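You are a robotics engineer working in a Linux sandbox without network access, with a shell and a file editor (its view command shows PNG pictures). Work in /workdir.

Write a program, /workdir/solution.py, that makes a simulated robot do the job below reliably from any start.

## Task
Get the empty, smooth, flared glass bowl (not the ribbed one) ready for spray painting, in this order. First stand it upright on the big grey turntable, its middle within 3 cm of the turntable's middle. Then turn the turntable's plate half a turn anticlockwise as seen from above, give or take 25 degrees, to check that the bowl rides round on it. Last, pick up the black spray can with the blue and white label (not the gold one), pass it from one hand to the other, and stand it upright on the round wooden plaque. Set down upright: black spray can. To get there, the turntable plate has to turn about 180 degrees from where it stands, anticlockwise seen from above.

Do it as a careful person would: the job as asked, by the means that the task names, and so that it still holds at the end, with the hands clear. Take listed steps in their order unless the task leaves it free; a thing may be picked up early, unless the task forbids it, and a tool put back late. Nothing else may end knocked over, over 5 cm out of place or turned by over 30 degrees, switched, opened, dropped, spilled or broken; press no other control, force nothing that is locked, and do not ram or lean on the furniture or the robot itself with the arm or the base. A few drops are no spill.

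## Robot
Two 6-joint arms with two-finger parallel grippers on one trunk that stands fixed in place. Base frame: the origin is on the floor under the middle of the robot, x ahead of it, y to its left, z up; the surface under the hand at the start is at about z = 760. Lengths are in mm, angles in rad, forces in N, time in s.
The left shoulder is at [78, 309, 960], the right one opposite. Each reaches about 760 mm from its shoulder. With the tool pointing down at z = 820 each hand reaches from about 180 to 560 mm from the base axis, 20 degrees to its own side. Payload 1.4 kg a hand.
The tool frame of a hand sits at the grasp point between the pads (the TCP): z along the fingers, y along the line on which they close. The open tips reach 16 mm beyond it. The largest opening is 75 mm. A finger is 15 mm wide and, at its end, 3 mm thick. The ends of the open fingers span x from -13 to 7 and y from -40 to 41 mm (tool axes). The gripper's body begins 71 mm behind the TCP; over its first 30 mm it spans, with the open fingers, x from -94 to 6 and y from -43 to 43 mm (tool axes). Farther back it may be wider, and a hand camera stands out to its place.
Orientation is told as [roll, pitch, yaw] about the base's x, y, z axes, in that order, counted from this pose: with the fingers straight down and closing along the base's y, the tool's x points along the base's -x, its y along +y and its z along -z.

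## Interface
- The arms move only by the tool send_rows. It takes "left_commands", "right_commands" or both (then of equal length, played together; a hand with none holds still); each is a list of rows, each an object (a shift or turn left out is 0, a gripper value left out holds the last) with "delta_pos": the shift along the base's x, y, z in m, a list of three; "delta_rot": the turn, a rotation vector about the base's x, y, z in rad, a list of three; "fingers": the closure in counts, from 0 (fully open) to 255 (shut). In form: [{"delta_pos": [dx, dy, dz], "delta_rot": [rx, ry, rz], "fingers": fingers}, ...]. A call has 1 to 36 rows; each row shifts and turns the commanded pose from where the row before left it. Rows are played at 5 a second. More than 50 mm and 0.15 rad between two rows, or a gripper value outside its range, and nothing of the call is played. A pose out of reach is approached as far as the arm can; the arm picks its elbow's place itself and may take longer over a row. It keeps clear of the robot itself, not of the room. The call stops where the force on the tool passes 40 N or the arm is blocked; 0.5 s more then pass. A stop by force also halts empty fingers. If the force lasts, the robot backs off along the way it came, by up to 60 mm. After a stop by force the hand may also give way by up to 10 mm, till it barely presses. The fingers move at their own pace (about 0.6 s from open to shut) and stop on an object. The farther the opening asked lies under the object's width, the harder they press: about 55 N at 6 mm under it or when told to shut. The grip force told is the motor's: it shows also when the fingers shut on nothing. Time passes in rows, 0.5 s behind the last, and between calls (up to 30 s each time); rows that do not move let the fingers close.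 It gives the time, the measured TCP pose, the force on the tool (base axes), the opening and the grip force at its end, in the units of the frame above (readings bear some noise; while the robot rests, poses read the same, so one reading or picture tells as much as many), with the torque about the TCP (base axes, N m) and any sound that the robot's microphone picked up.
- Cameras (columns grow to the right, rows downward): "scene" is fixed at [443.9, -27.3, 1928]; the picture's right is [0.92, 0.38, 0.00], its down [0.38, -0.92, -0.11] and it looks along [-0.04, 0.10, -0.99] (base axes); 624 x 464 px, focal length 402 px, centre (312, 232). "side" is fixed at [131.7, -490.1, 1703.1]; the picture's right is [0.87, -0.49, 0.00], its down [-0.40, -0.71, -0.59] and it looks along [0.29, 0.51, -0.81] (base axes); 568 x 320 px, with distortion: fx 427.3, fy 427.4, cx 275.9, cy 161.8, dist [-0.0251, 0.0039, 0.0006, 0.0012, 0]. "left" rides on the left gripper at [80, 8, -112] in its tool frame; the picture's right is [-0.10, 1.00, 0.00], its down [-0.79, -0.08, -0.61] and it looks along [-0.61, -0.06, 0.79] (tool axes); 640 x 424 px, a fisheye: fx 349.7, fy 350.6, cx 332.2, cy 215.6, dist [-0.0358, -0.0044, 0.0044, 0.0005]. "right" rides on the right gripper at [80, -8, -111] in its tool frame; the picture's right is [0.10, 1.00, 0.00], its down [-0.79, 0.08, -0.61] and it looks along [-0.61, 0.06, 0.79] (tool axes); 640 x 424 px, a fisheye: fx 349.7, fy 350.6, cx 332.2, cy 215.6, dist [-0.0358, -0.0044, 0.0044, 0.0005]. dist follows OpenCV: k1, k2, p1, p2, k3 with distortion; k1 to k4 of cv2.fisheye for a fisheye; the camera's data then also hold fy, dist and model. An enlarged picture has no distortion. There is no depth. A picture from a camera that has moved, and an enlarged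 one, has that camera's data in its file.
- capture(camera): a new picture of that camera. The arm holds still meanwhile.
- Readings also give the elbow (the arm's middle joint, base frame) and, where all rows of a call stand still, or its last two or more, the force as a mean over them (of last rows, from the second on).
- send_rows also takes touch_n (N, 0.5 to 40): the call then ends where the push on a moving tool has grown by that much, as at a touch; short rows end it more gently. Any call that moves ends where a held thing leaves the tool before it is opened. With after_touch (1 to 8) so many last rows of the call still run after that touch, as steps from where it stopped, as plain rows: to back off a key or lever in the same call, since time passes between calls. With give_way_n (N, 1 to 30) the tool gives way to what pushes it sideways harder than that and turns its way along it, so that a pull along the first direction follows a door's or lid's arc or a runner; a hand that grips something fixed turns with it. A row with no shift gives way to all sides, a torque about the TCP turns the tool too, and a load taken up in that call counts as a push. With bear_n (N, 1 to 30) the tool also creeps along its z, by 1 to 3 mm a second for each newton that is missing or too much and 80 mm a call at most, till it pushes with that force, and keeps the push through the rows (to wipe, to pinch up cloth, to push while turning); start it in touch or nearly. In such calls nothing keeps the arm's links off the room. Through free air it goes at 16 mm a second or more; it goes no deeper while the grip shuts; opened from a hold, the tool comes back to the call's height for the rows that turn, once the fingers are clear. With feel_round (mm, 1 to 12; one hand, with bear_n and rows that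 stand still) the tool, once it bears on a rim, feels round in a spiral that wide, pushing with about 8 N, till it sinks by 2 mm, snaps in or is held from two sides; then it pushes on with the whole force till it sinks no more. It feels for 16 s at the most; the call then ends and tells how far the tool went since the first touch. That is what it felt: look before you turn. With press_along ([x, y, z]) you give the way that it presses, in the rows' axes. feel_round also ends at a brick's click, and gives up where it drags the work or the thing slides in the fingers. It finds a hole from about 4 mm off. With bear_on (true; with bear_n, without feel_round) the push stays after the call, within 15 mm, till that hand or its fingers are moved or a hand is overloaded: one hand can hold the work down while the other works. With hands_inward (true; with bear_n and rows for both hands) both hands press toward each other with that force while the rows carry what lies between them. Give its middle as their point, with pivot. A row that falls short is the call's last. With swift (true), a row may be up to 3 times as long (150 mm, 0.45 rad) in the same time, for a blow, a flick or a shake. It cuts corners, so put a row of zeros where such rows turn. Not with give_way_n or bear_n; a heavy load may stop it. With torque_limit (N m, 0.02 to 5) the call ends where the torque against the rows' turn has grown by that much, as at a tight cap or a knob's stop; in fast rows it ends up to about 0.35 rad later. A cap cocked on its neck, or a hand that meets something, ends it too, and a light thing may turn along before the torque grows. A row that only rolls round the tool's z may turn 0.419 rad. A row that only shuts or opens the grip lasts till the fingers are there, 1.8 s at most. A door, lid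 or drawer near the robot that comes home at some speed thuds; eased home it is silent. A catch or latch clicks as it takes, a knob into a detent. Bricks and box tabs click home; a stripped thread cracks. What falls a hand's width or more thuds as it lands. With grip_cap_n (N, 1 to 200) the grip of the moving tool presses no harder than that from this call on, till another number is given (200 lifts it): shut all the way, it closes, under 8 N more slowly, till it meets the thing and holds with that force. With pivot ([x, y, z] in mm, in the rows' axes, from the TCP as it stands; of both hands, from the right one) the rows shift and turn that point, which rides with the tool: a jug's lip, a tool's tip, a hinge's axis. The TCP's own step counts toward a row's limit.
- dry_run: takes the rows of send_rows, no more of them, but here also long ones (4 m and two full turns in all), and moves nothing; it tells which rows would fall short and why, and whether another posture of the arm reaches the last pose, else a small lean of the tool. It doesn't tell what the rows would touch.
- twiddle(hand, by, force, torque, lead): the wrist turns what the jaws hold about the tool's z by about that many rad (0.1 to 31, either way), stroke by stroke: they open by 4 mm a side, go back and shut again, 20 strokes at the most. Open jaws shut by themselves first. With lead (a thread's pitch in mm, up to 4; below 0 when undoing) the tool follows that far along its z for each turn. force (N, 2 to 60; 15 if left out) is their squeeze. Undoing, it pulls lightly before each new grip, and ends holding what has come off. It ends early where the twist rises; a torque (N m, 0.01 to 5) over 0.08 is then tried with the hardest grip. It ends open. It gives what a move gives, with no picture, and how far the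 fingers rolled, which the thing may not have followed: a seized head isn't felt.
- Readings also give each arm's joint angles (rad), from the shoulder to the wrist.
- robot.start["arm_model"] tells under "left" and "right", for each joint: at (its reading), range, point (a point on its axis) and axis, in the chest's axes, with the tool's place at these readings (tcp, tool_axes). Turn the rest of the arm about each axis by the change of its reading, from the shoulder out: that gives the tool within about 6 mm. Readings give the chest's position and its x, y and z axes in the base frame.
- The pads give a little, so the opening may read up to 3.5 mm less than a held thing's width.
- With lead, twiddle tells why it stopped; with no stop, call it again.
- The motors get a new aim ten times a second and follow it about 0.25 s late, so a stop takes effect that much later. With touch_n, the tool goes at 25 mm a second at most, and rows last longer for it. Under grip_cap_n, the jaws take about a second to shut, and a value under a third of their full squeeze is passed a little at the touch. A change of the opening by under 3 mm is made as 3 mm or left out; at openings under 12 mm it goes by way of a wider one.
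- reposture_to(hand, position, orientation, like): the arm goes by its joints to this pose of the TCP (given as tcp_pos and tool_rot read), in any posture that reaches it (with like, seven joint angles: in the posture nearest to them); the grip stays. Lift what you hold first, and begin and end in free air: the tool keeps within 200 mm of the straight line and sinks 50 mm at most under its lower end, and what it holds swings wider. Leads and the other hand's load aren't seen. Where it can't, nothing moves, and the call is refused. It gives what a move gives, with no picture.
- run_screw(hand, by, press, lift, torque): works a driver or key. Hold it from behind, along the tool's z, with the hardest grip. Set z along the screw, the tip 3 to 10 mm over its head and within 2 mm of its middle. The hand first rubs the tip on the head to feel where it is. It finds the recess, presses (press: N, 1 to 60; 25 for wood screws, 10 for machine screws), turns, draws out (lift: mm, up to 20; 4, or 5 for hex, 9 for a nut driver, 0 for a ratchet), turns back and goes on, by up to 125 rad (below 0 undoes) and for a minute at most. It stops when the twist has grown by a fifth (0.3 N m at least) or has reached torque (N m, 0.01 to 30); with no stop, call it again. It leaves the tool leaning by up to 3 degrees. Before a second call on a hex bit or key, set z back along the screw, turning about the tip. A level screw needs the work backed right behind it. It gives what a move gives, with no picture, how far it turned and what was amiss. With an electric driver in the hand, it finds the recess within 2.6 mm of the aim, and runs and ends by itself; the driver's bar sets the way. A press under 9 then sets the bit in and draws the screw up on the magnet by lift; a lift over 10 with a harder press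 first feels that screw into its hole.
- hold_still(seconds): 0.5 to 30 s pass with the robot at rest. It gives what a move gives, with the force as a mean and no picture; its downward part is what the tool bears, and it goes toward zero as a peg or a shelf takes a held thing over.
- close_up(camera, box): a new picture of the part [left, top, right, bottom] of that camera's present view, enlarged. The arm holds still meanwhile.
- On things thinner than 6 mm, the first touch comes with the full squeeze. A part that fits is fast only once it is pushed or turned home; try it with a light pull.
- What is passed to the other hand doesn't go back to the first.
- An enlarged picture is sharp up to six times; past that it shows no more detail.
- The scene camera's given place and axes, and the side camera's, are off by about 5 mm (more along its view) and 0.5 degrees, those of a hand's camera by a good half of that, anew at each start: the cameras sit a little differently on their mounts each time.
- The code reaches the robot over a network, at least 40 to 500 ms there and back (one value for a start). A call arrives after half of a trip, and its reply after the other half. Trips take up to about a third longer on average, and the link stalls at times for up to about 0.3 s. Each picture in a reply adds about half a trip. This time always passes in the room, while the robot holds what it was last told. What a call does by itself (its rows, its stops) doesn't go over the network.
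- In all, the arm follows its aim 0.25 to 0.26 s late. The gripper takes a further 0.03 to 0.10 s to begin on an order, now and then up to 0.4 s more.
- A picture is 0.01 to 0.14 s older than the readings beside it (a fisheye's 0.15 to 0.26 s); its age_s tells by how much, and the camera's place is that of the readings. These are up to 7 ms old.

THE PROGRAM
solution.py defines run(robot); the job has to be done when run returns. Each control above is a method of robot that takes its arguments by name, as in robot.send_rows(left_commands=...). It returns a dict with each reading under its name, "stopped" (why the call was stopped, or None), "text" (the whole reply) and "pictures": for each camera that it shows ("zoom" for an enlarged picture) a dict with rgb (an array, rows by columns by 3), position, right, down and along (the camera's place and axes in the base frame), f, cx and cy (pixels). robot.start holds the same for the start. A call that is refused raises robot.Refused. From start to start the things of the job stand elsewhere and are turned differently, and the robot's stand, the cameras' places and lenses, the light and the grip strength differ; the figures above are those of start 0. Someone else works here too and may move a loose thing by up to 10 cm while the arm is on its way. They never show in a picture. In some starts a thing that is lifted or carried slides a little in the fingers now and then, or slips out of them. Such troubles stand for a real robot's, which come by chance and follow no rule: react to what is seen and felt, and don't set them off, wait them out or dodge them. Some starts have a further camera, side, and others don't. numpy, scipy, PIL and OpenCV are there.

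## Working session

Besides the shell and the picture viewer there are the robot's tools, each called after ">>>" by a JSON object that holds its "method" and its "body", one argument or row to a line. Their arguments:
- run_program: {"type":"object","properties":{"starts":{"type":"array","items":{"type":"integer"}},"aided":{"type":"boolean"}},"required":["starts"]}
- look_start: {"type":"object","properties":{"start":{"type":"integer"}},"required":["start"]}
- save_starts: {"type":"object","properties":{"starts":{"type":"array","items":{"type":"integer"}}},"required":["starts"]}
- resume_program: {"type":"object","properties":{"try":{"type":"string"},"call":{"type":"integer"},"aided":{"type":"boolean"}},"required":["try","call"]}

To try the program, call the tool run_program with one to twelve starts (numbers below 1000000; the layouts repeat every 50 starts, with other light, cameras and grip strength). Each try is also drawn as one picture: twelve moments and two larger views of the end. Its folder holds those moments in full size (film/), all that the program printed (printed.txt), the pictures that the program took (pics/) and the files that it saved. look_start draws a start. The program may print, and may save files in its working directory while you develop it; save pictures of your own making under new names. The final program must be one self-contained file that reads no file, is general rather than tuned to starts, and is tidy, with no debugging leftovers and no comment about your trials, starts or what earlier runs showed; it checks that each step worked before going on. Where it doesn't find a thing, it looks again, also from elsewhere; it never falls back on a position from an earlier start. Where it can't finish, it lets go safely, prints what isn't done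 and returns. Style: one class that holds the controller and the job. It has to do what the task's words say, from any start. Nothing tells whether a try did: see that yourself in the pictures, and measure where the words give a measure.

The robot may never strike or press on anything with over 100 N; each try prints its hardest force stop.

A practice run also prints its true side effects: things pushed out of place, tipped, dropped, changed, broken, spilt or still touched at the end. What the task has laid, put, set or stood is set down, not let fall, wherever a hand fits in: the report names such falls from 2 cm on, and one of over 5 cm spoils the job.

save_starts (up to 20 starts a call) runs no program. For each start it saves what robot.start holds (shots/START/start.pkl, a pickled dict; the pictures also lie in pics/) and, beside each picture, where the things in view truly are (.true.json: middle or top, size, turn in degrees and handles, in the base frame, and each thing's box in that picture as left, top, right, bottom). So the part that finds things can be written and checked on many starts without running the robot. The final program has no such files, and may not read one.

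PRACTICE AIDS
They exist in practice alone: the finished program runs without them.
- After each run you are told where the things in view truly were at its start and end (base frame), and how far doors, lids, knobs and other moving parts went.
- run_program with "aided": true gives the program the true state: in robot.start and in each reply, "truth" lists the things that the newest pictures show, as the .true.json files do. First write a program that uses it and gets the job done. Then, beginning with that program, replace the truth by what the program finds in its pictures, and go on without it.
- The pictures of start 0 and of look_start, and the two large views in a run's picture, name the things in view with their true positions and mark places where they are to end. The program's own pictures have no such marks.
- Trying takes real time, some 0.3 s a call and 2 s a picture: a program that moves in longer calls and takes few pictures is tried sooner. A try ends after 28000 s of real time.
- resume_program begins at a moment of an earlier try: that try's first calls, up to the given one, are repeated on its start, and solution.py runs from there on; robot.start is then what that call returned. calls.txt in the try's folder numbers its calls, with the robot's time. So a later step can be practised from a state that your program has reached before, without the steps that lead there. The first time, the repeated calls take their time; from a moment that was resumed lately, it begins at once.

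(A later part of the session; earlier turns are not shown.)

```bash
cd /workdir; ls; wc -l dev/src/*.py; cat dev/src/00_head.py dev/src/10_kin.py
```

```text
dev
pics
runs
shots
solution.py
start0
tmp
  156 dev/src/00_head.py
  266 dev/src/10_kin.py
  118 dev/src/20_move.py
  256 dev/src/30_vision.py
  103 dev/src/40_scene.py
   76 dev/src/45_survey.py
  184 dev/src/50_plan.py
  293 dev/src/60_job.py
 1452 total
"""Stands the flared glass bowl on the turntable, turns the plate half a turn, then passes the
black spray can from hand to hand and stands it on the wooden plaque.

Lengths are in mm and angles in rad. A pose is a 4 x 4 matrix in the base frame. A thing's pose
has its origin in the middle of its foot and z along its axis.
"""
import itertools

import cv2
import numpy as np
from numpy import pi, radians
from numpy.linalg import inv, norm
from scipy.ndimage import maximum_filter
from scipy.spatial import Delaunay
from scipy.spatial.distance import cdist
from scipy.spatial.transform import Rotation

# The robot.
SIDE = {"left": 1.0, "right": -1.0}
OTHER = {"left": "right", "right": "left"}
UPPER_ARM, FOREARM, FOREARM_BEND = 264.0, 252.2, 0.2402
WRIST, HAND, TCP_OFFSET = 73.8, 166.4, 44.1
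JOINT_LOW = np.array([-2.58, -1.53, 0.42, -1.536, -1.45, -2.059])
JOINT_HIGH = np.array([2.58, 2.05, 3.05, 1.536, 1.45, 2.059])
SLAB_MIDDLE, SLAB_HALF = np.array([41.5, 0.0, 826.5]), np.array([121.5, 430.0, 33.5])
FINGERS_DOWN = np.diag([-1.0, 1.0, -1.0, 1.0])
OPEN_GAP = 75.0
LARGE_LEAD = 0.115  # a call counts as blocked if it ends with the tool turned much more than this from its command
COMPLIANCE = np.array([10.0, 10.5, 9.0, 78.0, 80.0, 70.0]) * 1e-6  # rad per N mm
FRICTION = np.array([3.0, 8.0, 5.0, 4.0, 4.0, 4.0]) * 1e-3  # the lead at which a joint starts to move

# The things.
TABLE = 760.0
PLATE_TOP, PLATE_R = 786.0, 119.0
PLAQUE_TOP, PLAQUE_R = 772.0, 60.0
BOWL_R, BOWL_H, BOWL_LEAN = 88.5, 92.5, radians(38)
RIBBED_R, RIBBED_H = 104.0, 87.0
CAN_R, CAN_H, CAN_SHOULDER, CAN_LABEL = 33.0, 227.0, 171.0, 165.0
HEAD_X, HEAD_Y, HEAD_FOOT = (-31.0, 19.0), 17.0, 211.0
TRIGGER = np.array([(-30, 0, 204, 9), (-35, 0, 192, 9), (-39, 0, 182, 8)], float)
FOOT_R = {"plate": 100.0, "plaque": 40.0, "bowl": 40.0, "ribbed": 50.0, "can": 15.0}
WORK = ("plate", "plaque", "bowl", "can")

# The handling.
WEIGHT = {"bowl": 4.7, "can": 5.5}
CENTRE_HEIGHT = {"bowl": 40.0, "can": 105.0}
PRESS = 4.0
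CARRY_HEIGHT = {"bowl": 24.0, "can": 30.0}
OPENING = {"bowl": 56.0, "can": OPEN_GAP}
STANDOFF = {"bowl": 75.0, "can": 60.0}
ROUNDS = 20
STEP = 14.0
TURNS = np.arange(24) * pi / 12

UP = np.array([0.0, 0.0, 1.0])


def unit(v):
    return v / (norm(v, axis=-1, keepdims=True) + 1e-12)


def wrap(angle):
    return (angle + pi) % (2 * pi) - pi


def vec(*parts):
    return np.stack(np.broadcast_arrays(*parts), -1).astype(float)


def spaced(a, b):
    """Points from a to b, at most a step apart."""
    return np.linspace(a, b, int(norm(b - a) / STEP) + 2)


def pose(place=(0, 0, 0), turn=(0, 0, 0)):
    """Poses from places and rotation vectors."""
    place, turn = np.broadcast_arrays(np.asarray(place, float), np.asarray(turn, float))
    T = np.zeros(place.shape[:-1] + (4, 4))
    T[..., :3, :3] = Rotation.from_rotvec(turn.reshape(-1, 3).copy()).as_matrix().reshape(T[..., :3, :3].shape)
    T[..., :3, 3], T[..., 3, 3] = place, 1
    return T


def spin(angle):
    return pose(turn=vec(0, 0, angle))


def tool(place, heading, tilt, roll):
    """A tool pose that leans from straight down toward a heading and rolls about its fingers."""
    return pose(place) @ spin(heading) @ pose(turn=vec(0, -tilt, 0)) @ FINGERS_DOWN @ spin(roll)


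def carry(T, points):
    """Points given in the frames T, in the base frame."""
    return np.asarray(points, float) @ np.swapaxes(T[..., :3, :3], -1, -2) + T[..., None, :3, 3]


def nudge(T, twist):
    """T shifted by twist[:3] and turned about its own origin by twist[3:], in base axes."""
    twist = np.asarray(twist, float)
    moved = pose(turn=twist[..., 3:]) @ T
    moved[..., :3, 3] = T[..., :3, 3] + twist[..., :3]
    return moved


def between(A, B):
    """The twist that nudges A to B."""
    R = B[..., :3, :3] @ np.swapaxes(A[..., :3, :3], -1, -2)
    turn = Rotation.from_matrix(R.reshape(-1, 3, 3)).as_rotvec().reshape(R.shape[:-1])
    return np.concatenate([B[..., :3, 3] - A[..., :3, 3], turn], -1)


def raised(T, height):
    return pose(vec(0, 0, height)) @ T


def backed(T, distance):
    return T @ pose(vec(0, 0, -distance))


def lean(T):
    return float(np.arccos(np.clip(T[2, 2], -1, 1)))


def heading_of(T):
    return np.arctan2(T[..., 1, 0], T[..., 0, 0])


def upright(place, T):
    """The pose at a place that is level and heads like T."""
    return pose(place) @ spin(heading_of(T))


class Setback(Exception):
    """A step did not go as planned: look again and start it over."""


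class Job:
    """The controller and the job."""

    def __init__(self, robot):
        self.robot = robot
        self.now = robot.start
        self.rng = np.random.default_rng(0)
        self.command = {hand: self.reading(hand) for hand in SIDE}
        self.sightings = {hand: [] for hand in SIDE}
        self.mount = {}
        self.things = {}
        self.footing = np.zeros((0, 2))
        self.held = {hand: None for hand in SIDE}
        self.slab = SLAB_MIDDLE.copy()
        self.engaged = {hand: None for hand in SIDE}
        self.burden = {hand: 0.0 for hand in SIDE}
        self.overview = self.first_tick = self.giver = self.receiver = None
        self.turned = 0.0

    # ------------------------------------------------------------------ the arms

    @staticmethod
    def chain(hand, joints):
        """The tool pose, and a point on each joint's axis with that axis."""
        yaw, shoulder, elbow, pitch, swing, roll = np.moveaxis(np.asarray(joints, float), -1, 0)
        out, across = vec(np.cos(yaw), np.sin(yaw), 0), vec(-np.sin(yaw), np.cos(yaw), 0)

        def link(angle):
            return np.sin(angle)[..., None] * out + np.cos(angle)[..., None] * UP

        base = np.array([60.0, 300 * SIDE[hand], 960.0]) + 0 * out
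        at_shoulder = base + 20 * out
        at_elbow = at_shoulder + UPPER_ARM * link(shoulder)
        at_wrist = at_elbow + FOREARM * link(shoulder + elbow - FOREARM_BEND)
        ahead, hinge = link(shoulder + elbow + pitch), link(shoulder + elbow + pitch + pi / 2)
        at_hand = at_wrist + WRIST * ahead
        z = np.cos(swing)[..., None] * ahead + np.sin(swing)[..., None] * across
        x = np.cos(roll)[..., None] * hinge + np.sin(roll)[..., None] * np.cross(z, hinge)
        T = np.zeros(yaw.shape + (4, 4))
        T[..., :3, :] = np.stack([x, np.cross(z, x), z, at_hand + HAND * z + TCP_OFFSET * x], -1)
        T[..., 3, 3] = 1
        points = np.stack([base, at_shoulder, at_elbow, at_wrist, at_hand, at_hand], -2)
        return T, points, np.stack([UP + 0 * out, across, across, across, -hinge, z], -2)

    @staticmethod
    def joints(hand, T):
        """The joint angles for tool poses; the elbow's is under its range where they are too far."""
        x, z = T[..., :3, 0], T[..., :3, 2]
        centre = T[..., :3, 3] - HAND * z - TCP_OFFSET * x - [60.0, 300 * SIDE[hand], 960.0]
        yaw = np.arctan2(centre[..., 1], centre[..., 0])
        c, s = np.cos(yaw), np.sin(yaw)
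        swing = np.arcsin(np.clip(c * z[..., 1] - s * z[..., 0], -1, 1))
        total = (np.arctan2(c * z[..., 0] + s * z[..., 1], z[..., 2]) + 0.5) % (2 * pi) - 0.5
        u = norm(centre[..., :2], axis=-1) - 20 - WRIST * np.sin(total)
        v = centre[..., 2] - WRIST * np.cos(total)
        cosine = (u * u + v * v - UPPER_ARM ** 2 - FOREARM ** 2) / (2 * UPPER_ARM * FOREARM)
        bend = np.arccos(np.clip(cosine, -1, 1))
        shoulder = np.arctan2(u, v) - np.arctan2(FOREARM * np.sin(bend), UPPER_ARM + FOREARM * np.cos(bend))
        elbow = bend + FOREARM_BEND
        hinge = vec(np.cos(total) * c, np.cos(total) * s, -np.sin(total))
        roll = np.arctan2((x * np.cross(z, hinge)).sum(-1), (x * hinge).sum(-1))
        return vec(yaw, shoulder, elbow, total - shoulder - elbow, swing, roll)

    def reading(self, hand):
        turn = Rotation.from_euler("xyz", self.now[hand + "_tool_rot"]).as_rotvec()
        return pose(self.now[hand + "_tcp_pos"], turn) @ FINGERS_DOWN

    def gap(self, hand):
        return self.now[hand + "_grip_width"]

    def grips(self, hand):
        return self.now[hand + "_gripper_force"] > 5 and self.gap(hand) > 1

    def error_basis(self, hand, joints):
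        """How joint offsets and a shift of the scene's frame, one sigma each, move the tool."""
        T, points, axes = self.chain(hand, joints)
        by_joint = np.concatenate([np.cross(axes, T[..., None, :3, 3] - points), axes], -1)
        by_joint = np.swapaxes(by_joint, -1, -2) * radians([1.0, 2.5, 3.0, 4.0, 2.0, 2.5])
        by_frame = np.broadcast_to(np.eye(6)[:, :3] * [9, 9, 4], by_joint.shape[:-1] + (3,))
        return np.concatenate([by_joint, by_frame], -1)

    def error(self, hand, read, with_spread=False):
        """The twist from tool poses as read to the true ones: a Gaussian process over the sightings."""
        joints = self.joints(hand, read).reshape(-1, 6)

        def covariance(a, b):
            shared = np.einsum("aik,bjk->aibj", self.error_basis(hand, a), self.error_basis(hand, b))
            apart = cdist(a * [2, 2, 2, 1, 1, 0.5], b * [2, 2, 2, 1, 1, 0.5], "sqeuclidean")
            local = np.einsum("ab,ij->aibj", np.exp(-apart / 1.5), np.diag([4.0] * 3 + [0.012] * 3) ** 2)
            return (shared + local).reshape(6 * len(a), 6 * len(b))

        twist = np.zeros(joints.size)
        spread = covariance(joints, joints) if with_spread else None
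        if self.sightings[hand]:
            seen, twists, noises = map(np.array, zip(*self.sightings[hand]))
            among = covariance(seen, seen)
            for i, noise in enumerate(noises):
                stale = np.diag([2.5] * 3 + [0.006] * 3) ** 2 * (i < len(noises) - 1)
                among[6 * i:6 * i + 6, 6 * i:6 * i + 6] += noise + stale
            cross = covariance(joints, seen)
            twist = cross @ np.linalg.solve(among, twists.ravel())
            if with_spread:
                spread -= cross @ np.linalg.solve(among, cross.T)
        twist = twist.reshape(read.shape[:-2] + (6,))
        return (twist, spread) if with_spread else twist

    def where(self, hand):
        """The best guess of the tool's true pose."""
        read = self.reading(hand)
        return nudge(read, self.error(hand, read))

    def as_read(self, hand, T):
        """What the readings show when the tool truly is at T."""
        read = T
        for _ in range(2):
            read = nudge(T, -self.error(hand, read))
        return read

    # ------------------------------------------------------------------ room to move

    @staticmethod
    def gripper_balls(gap):
        """The gripper as balls (x, y, z, radius) in the tool frame."""
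        finger = np.array([(0, 1.5, 12, 5), (-3, 3, 3, 7), (-1, 5, -9, 7), (-14, 5, -8, 7), (-3, 9, -24, 10),
                           (-18, 9, -22, 10), (-32, 9, -24, 9), (-6, 15, -43, 14), (-28, 15, -42, 14),
                           (-52, 14, -46, 13), (-6, 17, -58, 14), (-32, 17, -58, 14), (-58, 15, -60, 14),
                           (-84, 13, -60, 14)]) + [0, gap / 2, 0, 0]
        palm = [(x, y, -76, 15) for x in (-8, -32, -56, -84) for y in (-33, -11, 11, 33)]
        body = [(-84, 0, -98, 18)] + [(-44, 0, z, 32) for z in (-105, -135, -165, -190)]
        camera = [(5, 0, -123, 10), (30, 0, -123, 10), (55, 0, -123, 12), (88, 0, -122, 22)]
        return np.vstack([finger, finger * [1, -1, 1, 1], palm, body, camera])

    @staticmethod
    def thing_balls(name):
        """A thing that is carried, as balls in its own frame."""
        def hoop(radius, height, size, count):
            turns = np.arange(count) * 2 * pi / count
            return vec(radius * np.cos(turns), radius * np.sin(turns), height, size)

        if name == "can":
            return np.vstack([vec(0, 0, [33, 60, 90, 120, 150, 171, 200], CAN_R), hoop(24, 9, 9, 8)])
        return np.vstack([hoop(28, 12, 12, 8), hoop(45, 55, 22, 10), hoop(73, 80, 20, 12)])

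    def balls(self, hand, T, gap=OPEN_GAP, load=None):
        """Middles and radii of the balls that cover an arm at the tool poses T, with its load."""
        _, points, axes = self.chain(hand, self.joints(hand, T))
        shoulder, elbow, wrist, centre = (points[..., i, :] for i in (1, 2, 3, 4))
        above = np.cross(wrist - elbow, axes[..., 2, :]) / FOREARM
        arm = [(centre + 62 * axes[..., 4, :], 44), ((centre + wrist) / 2 + 30 * axes[..., 4, :], 42), (wrist, 46)]
        arm += [(elbow + t * (wrist - elbow) + k * above, r) for t, k, r in
                ((0, 0, 48), (0.1, 35, 46), (0.3, 40, 38), (0.48, 32, 36), (0.66, 22, 36), (0.84, 10, 38))]
        arm += [(shoulder + t * (elbow - shoulder), 38) for t in (0.15, 0.35, 0.55, 0.75)]
        local = self.gripper_balls(gap)
        if load:
            thing = self.thing_balls(load[0])
            local = np.vstack([local, np.c_[carry(load[1], thing[:, :3]), thing[:, 3]]])
        middles = np.concatenate([carry(T, local[:, :3]), np.stack([p for p, _ in arm], -2)], -2)
        return middles, np.r_[local[:, 3], [r for _, r in arm]]

    def arm_balls(self, hand):
        """The balls that cover an arm and its load where they are now."""
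        return self.balls(hand, self.where(hand), self.gap(hand), self.held[hand])

    def posts(self, ignore=()):
        """What stands on the table, as upright cylinders (x, y, radius, bottom, top)."""
        shapes = {"plate": [(PLATE_R + 1, -26, 0)], "plaque": [(PLAQUE_R, 0, 12)],
                  "bowl": [(52, 0, 32), (68, 32, 62), (80, 62, 80), (91, 80, 94)],
                  "ribbed": [(85, 0, 40), (RIBBED_R + 4, 40, 90)], "can": [(CAN_R, 0, CAN_H)]}
        posts = []
        carried = [load[0] for load in self.held.values() if load]
        for name, T in self.things.items():
            if name in ignore or name in carried:
                continue
            if name == "can" and lean(T) > 0.5:
                posts += [(x, y, CAN_R + 3, TABLE, z + CAN_R) for x, y, z in carry(T, self.thing_balls(name)[:7, :3])]
            else:
                posts += [(T[0, 3], T[1, 3], r, T[2, 3] + low, T[2, 3] + high) for r, low, high in shapes[name]]
        return posts

    def clearance(self, middles, radii, ignore=()):
        """How far balls are from the table, the robot's stand and the things on the table."""
        x, y, z = np.moveaxis(middles, -1, 0)
        apart = np.minimum(norm(np.maximum(np.abs(middles - self.slab) - SLAB_HALF, 0), axis=-1), np.hypot(x, y) - 50)
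        if "table" not in ignore:
            apart = np.minimum(apart, z - TABLE)
        for px, py, r, low, high in self.posts(ignore):
            out, over = np.hypot(x - px, y - py) - r, np.maximum(z - high, low - z)
            apart = np.minimum(apart, np.hypot(np.maximum(out, 0), np.maximum(over, 0)))
        return (apart - radii).min(-1)

    def leeway(self, hand, T):
        """How far tool poses are from the ends of the arm's joints and of its reach, roughly in mm."""
        joints = self.joints(hand, T)
        stretch = (UPPER_ARM + FOREARM) * (0.996 - np.cos((joints[..., 2] - FOREARM_BEND) / 2))
        return np.minimum(200 * np.minimum(joints - JOINT_LOW, JOINT_HIGH - joints).min(-1), stretch)

    def room(self, hand, T, gap=OPEN_GAP, load=None, ignore=(), other=None):
        """The room (mm) that tool poses leave to obstacles, the joints' ends and the other arm's balls."""
        flat = T.reshape(-1, 4, 4)
        room = np.full(len(flat), -50.0)
        solved = norm(self.chain(hand, self.joints(hand, flat))[0] - flat, axis=(1, 2)) < 25
        within = np.flatnonzero(solved & (self.leeway(hand, flat) > -30))
        theirs, sizes = other or self.arm_balls(OTHER[hand])
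        for near in np.array_split(within, len(within) // 1000 + 1)[:len(within)]:
            middles, radii = self.balls(hand, flat[near], gap, load)
            camera = len(self.gripper_balls(gap)) - 1
            own = norm(middles[:, -7:] - middles[:, camera, None], axis=-1) - radii[-7:] - radii[camera]
            rooms = [self.leeway(hand, self.as_read(hand, flat[near])), self.clearance(middles, radii, ignore),
                     own.min(-1)]
            if "arm" not in ignore:
                apart = (cdist(middles.reshape(-1, 3), theirs) - sizes).min(-1).reshape(len(middles), -1)
                rooms.append((apart - radii).min(-1))
            room[near] = np.min(rooms, 0)
        return room.reshape(T.shape[:-2])

    def route(self, hand, ends, poses_of, scale, bounds, want, **room):
        """Tool poses along a clear way between two parameter vectors, or None."""
        ends, bounds = np.array(ends) * scale, np.array(bounds) * scale
        at_ends = self.room(hand, poses_of(ends / scale), **room)
        for share, rounds in ((1, 30), (0.6, 90)):
            def clear(points):
                away = norm(points[..., None, :] - ends, axis=-1)
                need = np.minimum((at_ends - 3 + 0.2 * share * away).min(-1), share * want)
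                return self.room(hand, poses_of(points / scale), **room) >= need

            way = ends if clear(spaced(*ends)).all() else self.grow_way(ends, bounds, clear, rounds)
            if way is not None:
                return poses_of(self.shortened(self.shortened(way[::-1], clear)[::-1], clear) / scale)
        return None

    def grow_way(self, ends, bounds, clear, rounds):
        """Grows a tree of clear steps from each end till they meet. Returns the points on the way, or None."""
        trees = [[end[None]] for end in ends]
        for turn in range(rounds):
            ours, theirs = trees[turn % 2], trees[1 - turn % 2]
            tips, far = (np.array([branch[-1] for branch in tree]) for tree in (ours, theirs))
            sought = np.r_[self.rng.choice(np.argsort(cdist(far, tips).min(1))[:8], 2), self.rng.choice(len(far), 3)]
            scatter = self.rng.normal(size=(15, len(ends[0]))) * self.rng.choice([25, 70, 200], (15, 1))
            aims = np.vstack([far[sought], np.clip(self.rng.choice(tips, 15) + scatter, *bounds)])
            nearest = cdist(aims, tips).argmin(1)
            legs = aims - tips[nearest]
            shares = np.minimum(STEP * np.arange(1, 13) / (norm(legs, axis=1, keepdims=True) + 1e-6), 1)
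            points = tips[nearest, None] + shares[..., None] * legs[:, None]
            for i, count in enumerate(clear(points).cumprod(1).sum(1)):
                if count:
                    ours.append(np.vstack([ours[nearest[i]], points[i, :min(count, (shares[i] < 1).sum() + 1)]]))
                    if i < len(sought) and shares[i, count - 1] == 1:
                        return np.vstack([ours[-1], theirs[sought[i]][::-1]])[::1 - 2 * (turn % 2)]
        return None

    @staticmethod
    def shortened(way, clear):
        """A way with its detours cut by clear straight legs."""
        legs, i = [way[:1]], 0
        while i < len(way) - 1:
            for j in np.unique(np.linspace(i + 1, len(way) - 1, 10).astype(int))[::-1]:
                if j == i + 1 or clear(spaced(way[i], way[j])).all():
                    legs.append(spaced(way[i], way[j])[1:])
                    i = j
                    break
        return np.vstack(legs)

    def free_route(self, hand, goal, want=28, **room):
        """A way for an empty hand from where it is to a tool pose, laid out in the joints' space."""
        ends = [self.joints(hand, T) for T in (self.where(hand), goal)]
        return self.route(hand, ends, lambda joints: self.chain(hand, joints)[0],
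                          np.array([450.0, 450, 350, 220, 200, 110]), (JOINT_LOW, JOINT_HIGH), want, **room)

    def level_route(self, hand, load, start, goal, want=20, **room):
        """A way between two tool poses along which the load is only shifted and turned about the vertical."""
        first, last = start @ load[1], goal @ load[1]
        turn = wrap(heading_of(last) - heading_of(first))
        low = min(first[2, 3], last[2, 3])

        def poses_of(q):
            return pose(q[..., :3]) @ spin(q[..., 3]) @ pose(-first[:3, 3]) @ start

        for angle in (turn, turn - np.copysign(2 * pi, turn))[:1 + (abs(turn) > 1.8)]:
            way = self.route(hand, (np.r_[first[:3, 3], 0], np.r_[last[:3, 3], angle]), poses_of,
                             np.array([1.0, 1, 2.5, 170]), ([150, -800, low, -7], [900, 800, low + 220, 7]), want,
                             load=load, **room)
            if way is not None:
                return way
        return None
```

```bash
cd /workdir; cat dev/src/20_move.py dev/src/30_vision.py
```

```text
    # ------------------------------------------------------------------ moving

    def send(self, hand, targets, fingers=None):
        """Plays commanded poses as rows; a call that ends early or a load that is lost is a setback."""
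        rows, poses = [], [self.command[hand]]
        for target in targets:
            step = between(poses[-1], target)
            count = int(max(norm(step[:3]) / 45, norm(step[3:]) / 0.14)) + 1
            rows += [{"delta_pos": (step[:3] / count / 1000).tolist(), "delta_rot": (step[3:] / count).tolist()}] * count
            poses += list(nudge(poses[-1], np.linspace(0, 1, count + 1)[1:, None] * step))
        if fingers is not None:
            rows[0] = {**rows[0], "fingers": fingers}
        for first in range(0, len(rows), 36):
            try:
                self.now = self.robot.send_rows(**{hand + "_commands": rows[first:first + 36]})
            except self.robot.Refused as refusal:
                raise Setback(f"a move was refused: {refusal}") from None
            if self.now["stopped"]:
                self.command[hand], self.burden[hand] = self.reading(hand), 0.0
                raise Setback(f"the {hand} arm was stopped: {self.now['stopped']}")
            self.command[hand] = poses[min(first + 36, len(rows))]
            for holder, load in self.held.items():
                if load and not self.grips(holder):
                    raise Setback(f"the {load[0]} has slipped out of the {holder} hand")

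    def sag(self, hand, joints, burden):
        """The lead that the soft joints need to bear so many N of load, or below 0 to press the tips down."""
        T, points, axes = self.chain(hand, joints)
        load = self.held[hand]
        at = carry(T @ load[1], [CENTRE_HEIGHT[load[0]] * UP]) if load else carry(T, [16 * UP])
        return COMPLIANCE * np.cross(axes, at - points)[..., 2] * np.asarray(burden)[..., None]

    def drive(self, hand, targets, burden=None):
        """Makes the readings pass through these poses, leading the joints by their sag and friction."""
        while len(targets) > 34:
            self.drive(hand, targets[:30])
            targets = targets[30:]
        here = self.joints(hand, self.reading(hand))
        lead = self.joints(hand, self.command[hand]) - here - self.sag(hand, here, self.burden[hand])
        friction = np.clip(lead, -FRICTION, FRICTION)
        burdens = np.linspace(self.burden[hand], self.burden[hand] if burden is None else burden, len(targets) + 1)
        joints = self.joints(hand, targets)
        steps = np.diff(joints, axis=0, prepend=here[None])
        unexplained = (lead - friction) * np.exp(-np.cumsum(norm(steps, axis=1)) / 0.8)[:, None]
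        sags = self.sag(hand, joints, burdens[1:])
        commands = joints + sags + unexplained
        for command, step in zip(commands, steps):
            friction = np.clip(friction + 6 * step, -FRICTION, FRICTION)
            command += friction
        if norm(between(targets[-1], self.chain(hand, commands[-1])[0])[3:]) > LARGE_LEAD:
            resting_on_friction = commands[-1] - friction - 0.6 * FRICTION * np.sign(sags[-1])
            commands = np.vstack([commands, commands[-1], resting_on_friction])
        self.burden[hand] = burdens[-1]
        self.send(hand, self.chain(hand, np.clip(commands, JOINT_LOW - 0.04 * (JOINT_LOW > 0), JOINT_HIGH))[0])

    @staticmethod
    def paced(way, speed):
        """The poses of a way, spaced evenly at so many mm a row, with a soft start and end."""
        steps = between(way[:-1], way[1:])
        size = np.maximum(norm(steps[:, :3], axis=-1), 280 * norm(steps[:, 3:], axis=-1)) + 1e-6
        along = np.r_[0, np.cumsum(size)]
        count = int(along[-1] / speed) + 1
        shares = np.r_[0.35, 0.7, np.ones(count), 0.7, 0.45, 0.2] if count > 2 else np.ones(count)
        marks = np.cumsum(shares) / shares.sum() * along[-1]
        i = np.clip(np.searchsorted(along, marks) - 1, 0, len(size) - 1)
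        return nudge(way[i], steps[i] * ((marks - along[i]) / size[i])[:, None])

    def follow(self, hand, way, speed):
        """Moves the tool along true poses that begin about where it is."""
        if way is None:
            raise Setback(f"there is no clear way for the {hand} arm")
        self.drive(hand, self.paced(self.as_read(hand, way), speed))
        if norm(between(self.where(hand), way[-1]) / ([32] * 3 + [0.2] * 3)) > 1:
            raise Setback(f"the {hand} arm is held back")

    def travel(self, hand, goal, **room):
        """Moves an empty hand round whatever is in its way."""
        if norm(between(self.reading(hand), self.command[hand]) / ([14] * 3 + [0.06] * 3)) > 1:
            self.command[hand] = self.reading(hand)
        self.follow(hand, self.free_route(hand, goal, gap=self.gap(hand), **room), 32)

    def glide(self, hand, goal, speed):
        """Moves the tool straight to a true pose."""
        here = self.where(hand)
        self.follow(hand, nudge(here, np.linspace(0, 1, 8)[:, None] * between(here, goal)), speed)

    def settle(self, hand, goal, within, speed=8, tries=3):
        """Glides to a true pose, again where the tool comes to rest too far off."""
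        for _ in range(tries):
            miss = between(self.where(hand), goal)
            if norm(miss[:3]) < within and norm(miss[3:]) < within / 100:
                return
            self.glide(hand, goal, speed)

    def bear(self, hand, burden):
        """Eases to another burden without moving."""
        self.drive(hand, np.repeat(self.reading(hand)[None], 5, 0), burden)

    def pause(self, hand, rows, fingers=None):
        self.send(hand, np.repeat(self.command[hand][None], rows, 0), fingers)

    def set_gap(self, hand, gap):
        if gap == 0 or abs(gap - self.gap(hand)) > 3:
            self.pause(hand, 5, round(255 * (1 - gap / OPEN_GAP)))

    def rise(self, hand):
        """Lifts a hand from where it starts by leaning the whole arm back."""
        joints = self.joints(hand, self.where(hand)) - np.linspace(0, 0.35, 10)[:, None] * np.eye(6)[1]
        self.follow(hand, self.chain(hand, joints)[0], 25)

    def park(self, hand):
        """Folds an arm out to its side, clear of the table and of the scene camera's view."""
        goal = self.chain(hand, [1.25 * SIDE[hand], -0.35, 1.65, 1.25, 0, 0])[0]
        if not self.things and self.where(hand)[2, 3] < TABLE + CAN_H + 60:
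            self.rise(hand)
        if norm(self.where(hand)[:3, 3] - goal[:3, 3]) > 40:
            self.travel(hand, goal)
    # ------------------------------------------------------------------ pictures

    @staticmethod
    def picture(raw, camera=None):
        """A picture with its camera's pose (x to the right, y down, z along the view)."""
        if camera is None:
            camera = np.eye(4)
            camera[:3] = np.array([raw["right"], raw["down"], raw["along"], raw["position"]]).T
            camera[:3, :3] = Rotation.from_matrix(camera[:3, :3]).as_matrix()
        return {**raw, "camera": camera, "eye": camera[:3, 3]}

    @staticmethod
    def project(pic, points):
        x, y, z = np.moveaxis((points - pic["eye"]) @ pic["camera"][:3, :3], -1, 0)
        if pic.get("model") == "fisheye":
            r = np.hypot(x, y) + 1e-9
            angle = np.minimum(np.arctan2(r, z), 1.45)
            k = angle * np.polyval(np.r_[pic["dist"][::-1], 1], angle * angle) / r
        else:
            k = 1 / np.maximum(z, 1.0)
        return vec(pic["cx"] + pic["f"] * k * x, pic["cy"] + pic.get("fy", pic["f"]) * k * y)

    @staticmethod
    def sample(image, pixels, outside=0.0):
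        """An image's values at pixel places."""
        flat = (pixels - 0.5).astype(np.float32).reshape(-1, 2)
        padded = np.resize(flat, (len(flat) // 1024 + 1, 1024, 2))
        values = cv2.remap(image, padded, None, cv2.INTER_LINEAR, borderValue=(outside,) * 4)
        return values.reshape((-1,) + image.shape[2:])[:len(flat)].reshape(pixels.shape[:-1] + image.shape[2:])

    @staticmethod
    def edges(rgb, hidden=None):
        """Thin edges, weak and strong alike, as unit vectors of twice their direction."""
        r, g, b = np.moveaxis(cv2.GaussianBlur(rgb.astype(np.float32), (0, 0), 1.0), -1, 0)
        channels = np.dstack([22 * np.sqrt((r + g + b) / 3 + 8), 1.2 * (r - b), 1.2 * g - 0.6 * (r + b)])
        gx, gy = (cv2.Sobel(channels, cv2.CV_32F, i, 1 - i) / 8 for i in (1, 0))
        c, s = (gx * gx - gy * gy).sum(-1), 2 * (gx * gy).sum(-1)
        energy, angle = np.hypot(c, s) + 1e-6, np.arctan2(s, c) / 2
        v, u = np.indices(energy.shape, dtype=np.float32)
        ahead, behind = (cv2.remap(energy, u + k * np.cos(angle), v + k * np.sin(angle), cv2.INTER_LINEAR,
                                   borderMode=cv2.BORDER_REPLICATE) for k in (1, -1))
        weight = ((energy >= ahead) & (energy > behind)) / (energy + max(1.0, 6 * np.percentile(energy, 40)))
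        if hidden is not None:
            weight[hidden] = 0
        return np.dstack([weight * c, weight * s]).astype(np.float32)

    # An outline has a row for each point: its place, its tangent and a sideways offset in the view.

    @staticmethod
    def ring(radius, height, count, offset=0.0):
        turns = np.arange(count) * 2 * pi / count
        c, s = np.cos(turns), np.sin(turns)
        return vec(radius * c, radius * s, height, -s, c, 0, offset)

    @staticmethod
    def polyline(corners, spacing):
        parts = []
        for a, b in zip(np.array(corners, float), np.array(corners[1:], float)):
            count = int(norm(b - a) / spacing) + 1
            shares = (np.arange(count)[:, None] + 0.5) / count
            parts.append(np.c_[a + shares * (b - a), np.tile(np.r_[unit(b - a), 0], (count, 1))])
        return np.vstack(parts)

    def outline(self, name, T, eye):
        """The edges that a thing at the pose T shows to an eye."""
        eye = carry(inv(T), [eye])[0]

        def facing(ring, least=0.0):
            return ring[(unit(ring[:, :3] * [1, 1, 0]) * unit(eye - ring[:, :3])).sum(-1) > least]

        if name == "plate":
            parts = [self.ring(PLATE_R - 0.5, 0, 110), facing(self.ring(PLATE_R + 1, -9, 110), 0.15)]
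        elif name == "plaque":
            parts = [self.ring(PLAQUE_R - 8, 12, 50), facing(self.ring(PLAQUE_R, 3, 60), -0.45)]
        elif name in ("bowl", "ribbed"):
            size = (BOWL_R, BOWL_H) if name == "bowl" else (RIBBED_R, RIBBED_H)
            parts = [self.ring(*size, 100, offset) for offset in (-1.5, 1.5)]
        else:
            parts = [facing(self.ring(CAN_R, height, 50), 0.08) for height in (2, CAN_LABEL)]
            view = eye - CAN_SHOULDER * UP
            sine = min(CAN_R / norm(view), 0.99)
            ball = self.ring(CAN_R * np.sqrt(1 - sine ** 2), CAN_R * sine, 50)
            ball = self.moved(ball, tool(CAN_SHOULDER * UP, np.arctan2(view[1], view[0]), np.arccos(-unit(view)[2]), 0))
            parts.append(ball[(ball[:, 2] > CAN_SHOULDER) & (ball[:, 2] < CAN_SHOULDER + 26)])
            if norm(eye[:2]) > CAN_R + 2:
                for turn in np.arctan2(eye[1], eye[0]) + np.array([-1, 1]) * np.arccos(CAN_R / norm(eye[:2])):
                    side = CAN_R * vec(np.cos(turn), np.sin(turn), 0)
                    parts.append(self.polyline([side + 5 * UP, side + CAN_SHOULDER * UP], 5))
            corners = np.array([(HEAD_X[i], HEAD_Y * j, 0) for i, j in ((0, -1), (1, -1), (1, 1), (0, 1), (0, -1))])
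            for a, b in zip(corners, corners[1:]):
                seen = np.cross(b - a, UP) @ (eye - a) > 0
                for height, shown in ((CAN_H - 1, eye[2] > CAN_H or seen), (HEAD_FOOT, eye[2] < HEAD_FOOT or seen)):
                    edge = self.polyline([a + height * UP, b + height * UP], 3)
                    passing = norm(np.cross(unit(edge[:, :3] - eye), view), axis=-1)
                    parts.append(edge[shown & ((passing > CAN_R) | (eye[2] > CAN_SHOULDER))])
        return self.moved(np.vstack(parts), T)

    @staticmethod
    def moved(outline, T):
        return np.c_[carry(T, outline[:, :3]), outline[:, 3:6] @ T[:3, :3].T, outline[:, 6]]

    def drawn(self, pic, outline, pivot, twists):
        """Pixels, normals and pixels per mm of an outline that is moved about a pivot by each twist."""
        T = pose(pivot + twists[:, :3], twists[:, 3:])
        points = carry(T, outline[:, :3] - pivot)
        pixels = self.project(pic, points)
        tangent = self.project(pic, carry(T, outline[:, :3] + outline[:, 3:6] - pivot)) - pixels
        normal = unit(tangent)[..., ::-1] * [1, -1]
        pixels += normal * (outline[:, 6] * pic["f"] / norm(points - pic["eye"], axis=-1))[..., None]
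        return pixels, normal, norm(tangent, axis=-1)

    def agreement(self, field, pixels, normal):
        """How well the edges at these pixels run across the normals, and how strong they are."""
        c, s = np.moveaxis(self.sample(field, pixels), -1, 0)
        nx, ny = np.moveaxis(normal, -1, 0)
        return c * (nx * nx - ny * ny) + 2 * s * nx * ny, np.hypot(c, s)

    def align(self, pic, outline, pivot, spread, seeds=1500):
        """Lays an outline on a picture's edges by a twist about a pivot, of this prior covariance.

        Returns the twist, its information matrix, and for each point whether it found an edge
        (nan where it is out of sight)."""
        root = np.linalg.cholesky(spread)
        spacing = np.median(norm(np.diff(outline[:, :3], axis=0), axis=1))
        weight = np.minimum(self.drawn(pic, outline, pivot, np.zeros((1, 6)))[2][0] * spacing / 12, 1)
        every = max(1, len(outline) // 130)
        z = self.rng.normal(size=(seeds, 6))
        pixels, normal, _ = self.drawn(pic, outline[::every], pivot, z @ root.T)
        broad = self.agreement(10 * cv2.GaussianBlur(pic["edges"], (0, 0), 4), pixels, normal)[0]
        z = np.vstack([z[np.argsort(0.25 * (z * z).sum(1) - every * broad @ weight[::every])[:6]], np.zeros(6)])
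        fine = 1.75 * cv2.GaussianBlur(pic["edges"], (0, 0), 0.7)
        for reach in (6, 5, 4, 4, 3, 3, 2.5, 2, 2, 1.5, 1.5, 1.2, 1.2):
            offsets, step = np.linspace(-2.5 * reach, 2.5 * reach, int(5 * reach) + 3, retstep=True)
            pixels, normal, _ = self.drawn(pic, outline, pivot, z @ root.T)
            across, strength = self.agreement(fine, pixels[:, :, None] + offsets[:, None] * normal[:, :, None],
                                              normal[:, :, None])
            response = 4 * np.maximum(across - 0.75 * strength, 0) * np.exp(-0.5 * (offsets / reach) ** 2) * step
            total = response.sum(-1)
            trust = total / (total + 0.3) * weight / reach ** 2
            slopes = np.stack([((self.drawn(pic, outline, pivot, z @ root.T + 0.01 * column)[0] - pixels)
                                * normal).sum(-1) / 0.01 for column in root.T], -1)
            information = np.einsum("mni,mn,mnj->mij", slopes, trust, slopes)
            pull = np.einsum("mni,mn->mi", slopes, trust * (response @ offsets) / (total + 1e-6)) - z
            z = z + np.linalg.solve(information + np.eye(6), pull[..., None])[..., 0]
        found = np.minimum(total / 0.9, 1)
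        best = np.argmax(found @ weight - 0.5 * (z * z).sum(1))
        shown = self.sample((~pic["hidden"]).astype(np.float32), pixels[best]) > 0.9
        return z[best] @ root.T, inv(root).T @ information[best] @ inv(root), np.where(shown, found[best], np.nan)

    @staticmethod
    def support(found):
        """The share of an outline's visible points that lie on edges; 0 when too few are visible."""
        shown = ~np.isnan(found)
        return float(found[shown].mean()) if shown.sum() >= max(12, 0.15 * len(found)) else 0.0

    # ------------------------------------------------------------------ the hand cameras

    def fit_mount(self, hand, raw):
        """Finds how a hand's camera sits on its mount from the open fingers in its picture."""
        pic = self.picture(raw, inv(self.reading(hand)) @ self.picture(raw)["camera"])
        pic["edges"], pic["hidden"] = self.edges(raw["rgb"]), np.zeros(raw["rgb"].shape[:2], bool)
        finger = np.array([(-33, 37.5, -24), (-15, 37.5, 1), (-2, 37.5, 15), (6, 40, 15), (6, 45, -10), (6, 61, -48)])
        outline = np.vstack([self.polyline(finger * [1, side, 1], 2.5) for side in (1, -1)])
        twist, _, found = self.align(pic, outline, pic["eye"], np.diag([2.0] * 3 + [0.004] * 3) ** 2, 300)
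        self.mount[hand] = nudge(pic["camera"], -twist * (self.support(found) > 0.4))

    def hand_picture(self, hand):
        """A new picture from a hand's camera, with the hand's own gripper masked."""
        self.pause(hand, 1)
        T = self.where(hand)
        pic = self.picture(self.robot.capture(camera=hand)["pictures"][hand], T @ self.mount[hand])
        g = self.gap(hand) / 2
        finger = np.array([(6, g, 16), (-6, g, 16), (6, g + 3, 16), (6, g + 10, -20), (6, g + 26, -50),
                           (6, g + 26, -70), (6, g, -70), (-50, g, -40), (-97, g, -55), (-97, g + 26, -60)])
        palm = list(itertools.product((8, -97), (-48, 0, 48), (-62, -90)))
        own = np.zeros(pic["rgb"].shape[:2], np.uint8)
        for part in (finger, finger * [1, -1, 1], palm):
            cv2.fillConvexPoly(own, cv2.convexHull(self.project(pic, carry(T, part)).astype(np.int32)), 1)
        grey = pic["rgb"].mean(-1)
        dark = (cv2.dilate(own, np.ones((13, 13))) > 0) & (grey < 1.6 * np.median(grey[own > 0]) + 25)
        lens = norm(np.moveaxis(np.indices(grey.shape), 0, -1) - [pic["cy"], pic["cx"]], axis=-1) > 340
        pic["hidden"] = (cv2.dilate((own | dark).astype(np.uint8), np.ones((7, 7))) > 0) | lens
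        pic["edges"] = self.edges(pic["rgb"], pic["hidden"])
        pic["tool"] = T
        return pic

    def sight(self, hand, focus=None, at_most=60):
        """Corrects a hand's pose, by at most so many mm, from what its camera shows and most from the focus.

        Returns whether the focus, or else everything, was found about where it is thought to be."""
        pic = self.hand_picture(hand)
        T, read = pic["tool"], self.reading(hand)
        carried = [load[0] for load in self.held.values() if load]
        names = [name for name in WORK if name in self.things and (name == focus or name not in carried)]
        parts = {name: self.outline(name, self.things[name], pic["eye"]) for name in names}
        spread = self.error(hand, read, True)[1] + np.diag([3.0] * 3 + [0.008] * 3) ** 2
        twist, information, found = self.align(pic, np.vstack(list(parts.values())), T[:3, 3], 1.5 * spread)
        noise = inv(information + np.diag([0.02] * 3 + [5.0] * 3) ** 2)
        better = nudge(T, -twist)
        if focus:
            pic = self.picture(pic, better @ self.mount[hand])
            loose = inv(inv(noise) + inv(spread)) + np.diag([5.0] * 3 + [0.012] * 3) ** 2
            twist, information, found = self.align(pic, self.outline(focus, self.things[focus], pic["eye"]),
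                                                   better[:3, 3], loose, 300)
            noise = inv(information + inv(noise + np.diag([5.0] * 3 + [0.012] * 3) ** 2))
            better = nudge(better, -twist)
        change = between(T, better)
        if (self.support(found) < (0.43 if focus else 0.3) or norm(change[:3]) > at_most
                or change @ np.linalg.solve(spread + noise, change) > 30):
            return False
        noise += np.diag([0.7 if focus else 2.0] * 3 + [0.005] * 3) ** 2
        self.sightings[hand].append((self.joints(hand, read), between(read, better), noise))
        return True

    def sight_load(self, hand):
        """Measures how the held thing sits in the hand."""
        pic = self.hand_picture(hand)
        T, (name, before) = pic["tool"], self.held[hand]
        axes = np.kron(np.eye(2), T[:3, :3])
        play = [7, 2.5, 7, 0.04, 0.08, 0.04] if name == "can" else [6, 5, 6, 0.09, 0.09, 0.09]
        seat = before
        for spread in (play, [2.0] * 3 + [0.02] * 3):
            twist, _, found = self.align(pic, self.outline(name, T @ seat, pic["eye"]), T[:3, 3],
                                         axes @ np.diag(spread) ** 2 @ axes.T)
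            seat = inv(T) @ nudge(T, twist) @ seat
        if self.support(found) > 0.3:
            idle_turn = wrap(heading_of(T @ before) - heading_of(T @ seat)) if name == "bowl" else 0
            self.held[hand] = (name, seat @ spin(idle_turn))

    def look_at(self, hand, places, unlike=None):
        """Takes a hand to a roomy pose from which its camera has a good view of these places."""
        joints = self.rng.uniform([-1.6, -0.5, 0.8, -0.5, -1.0, -1.7], [1.6, 1.1, 2.6, 1.4, 1.0, 1.7], (8000, 6))
        T = self.chain(hand, joints)[0]
        camera = T @ self.mount[hand]
        x, y, z = np.moveaxis(carry(inv(camera), places), -1, 0)
        shown = (z > 120) & (np.abs(x) < 0.7 * z) & (y < -0.08 * z) & (y > -0.5 * z)
        sights = unit(places - camera[:, None, :3, 3])
        worth = shown * np.clip(-sights[..., 2], 0, 0.75) * np.minimum(400 / norm(vec(x, y, z), axis=-1), 1.2)
        for middle, radius in zip(*self.arm_balls(OTHER[hand])):
            ahead = np.maximum(((places - middle) * sights).sum(-1, keepdims=True), 0)
            worth *= np.where(norm(places - ahead * sights - middle, axis=-1) > radius + 15, 1, 0.7)
        worth = worth.sum(-1)
        if unlike is not None:
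            worth *= np.minimum(norm(joints - self.joints(hand, unlike), axis=1) / 1.2, 1)
        best = np.argsort(-worth)[:400]
        best = best[(self.room(hand, T[best]) > 50) & (worth[best] > 0)]
        if not len(best):
            raise Setback(f"the {hand} hand finds no place to look from")
        self.travel(hand, T[best[0]], want=45)

    def calibrate(self, hand):
        """Lets a hand look over the table from two postures, to learn its joints' offsets."""
        marks = np.array([self.things[name][:3, 3] for name in WORK if name in self.things])
        for unlike in (False, True):
            self.look_at(hand, marks, self.where(hand) if unlike else None)
            self.sight(hand)
```

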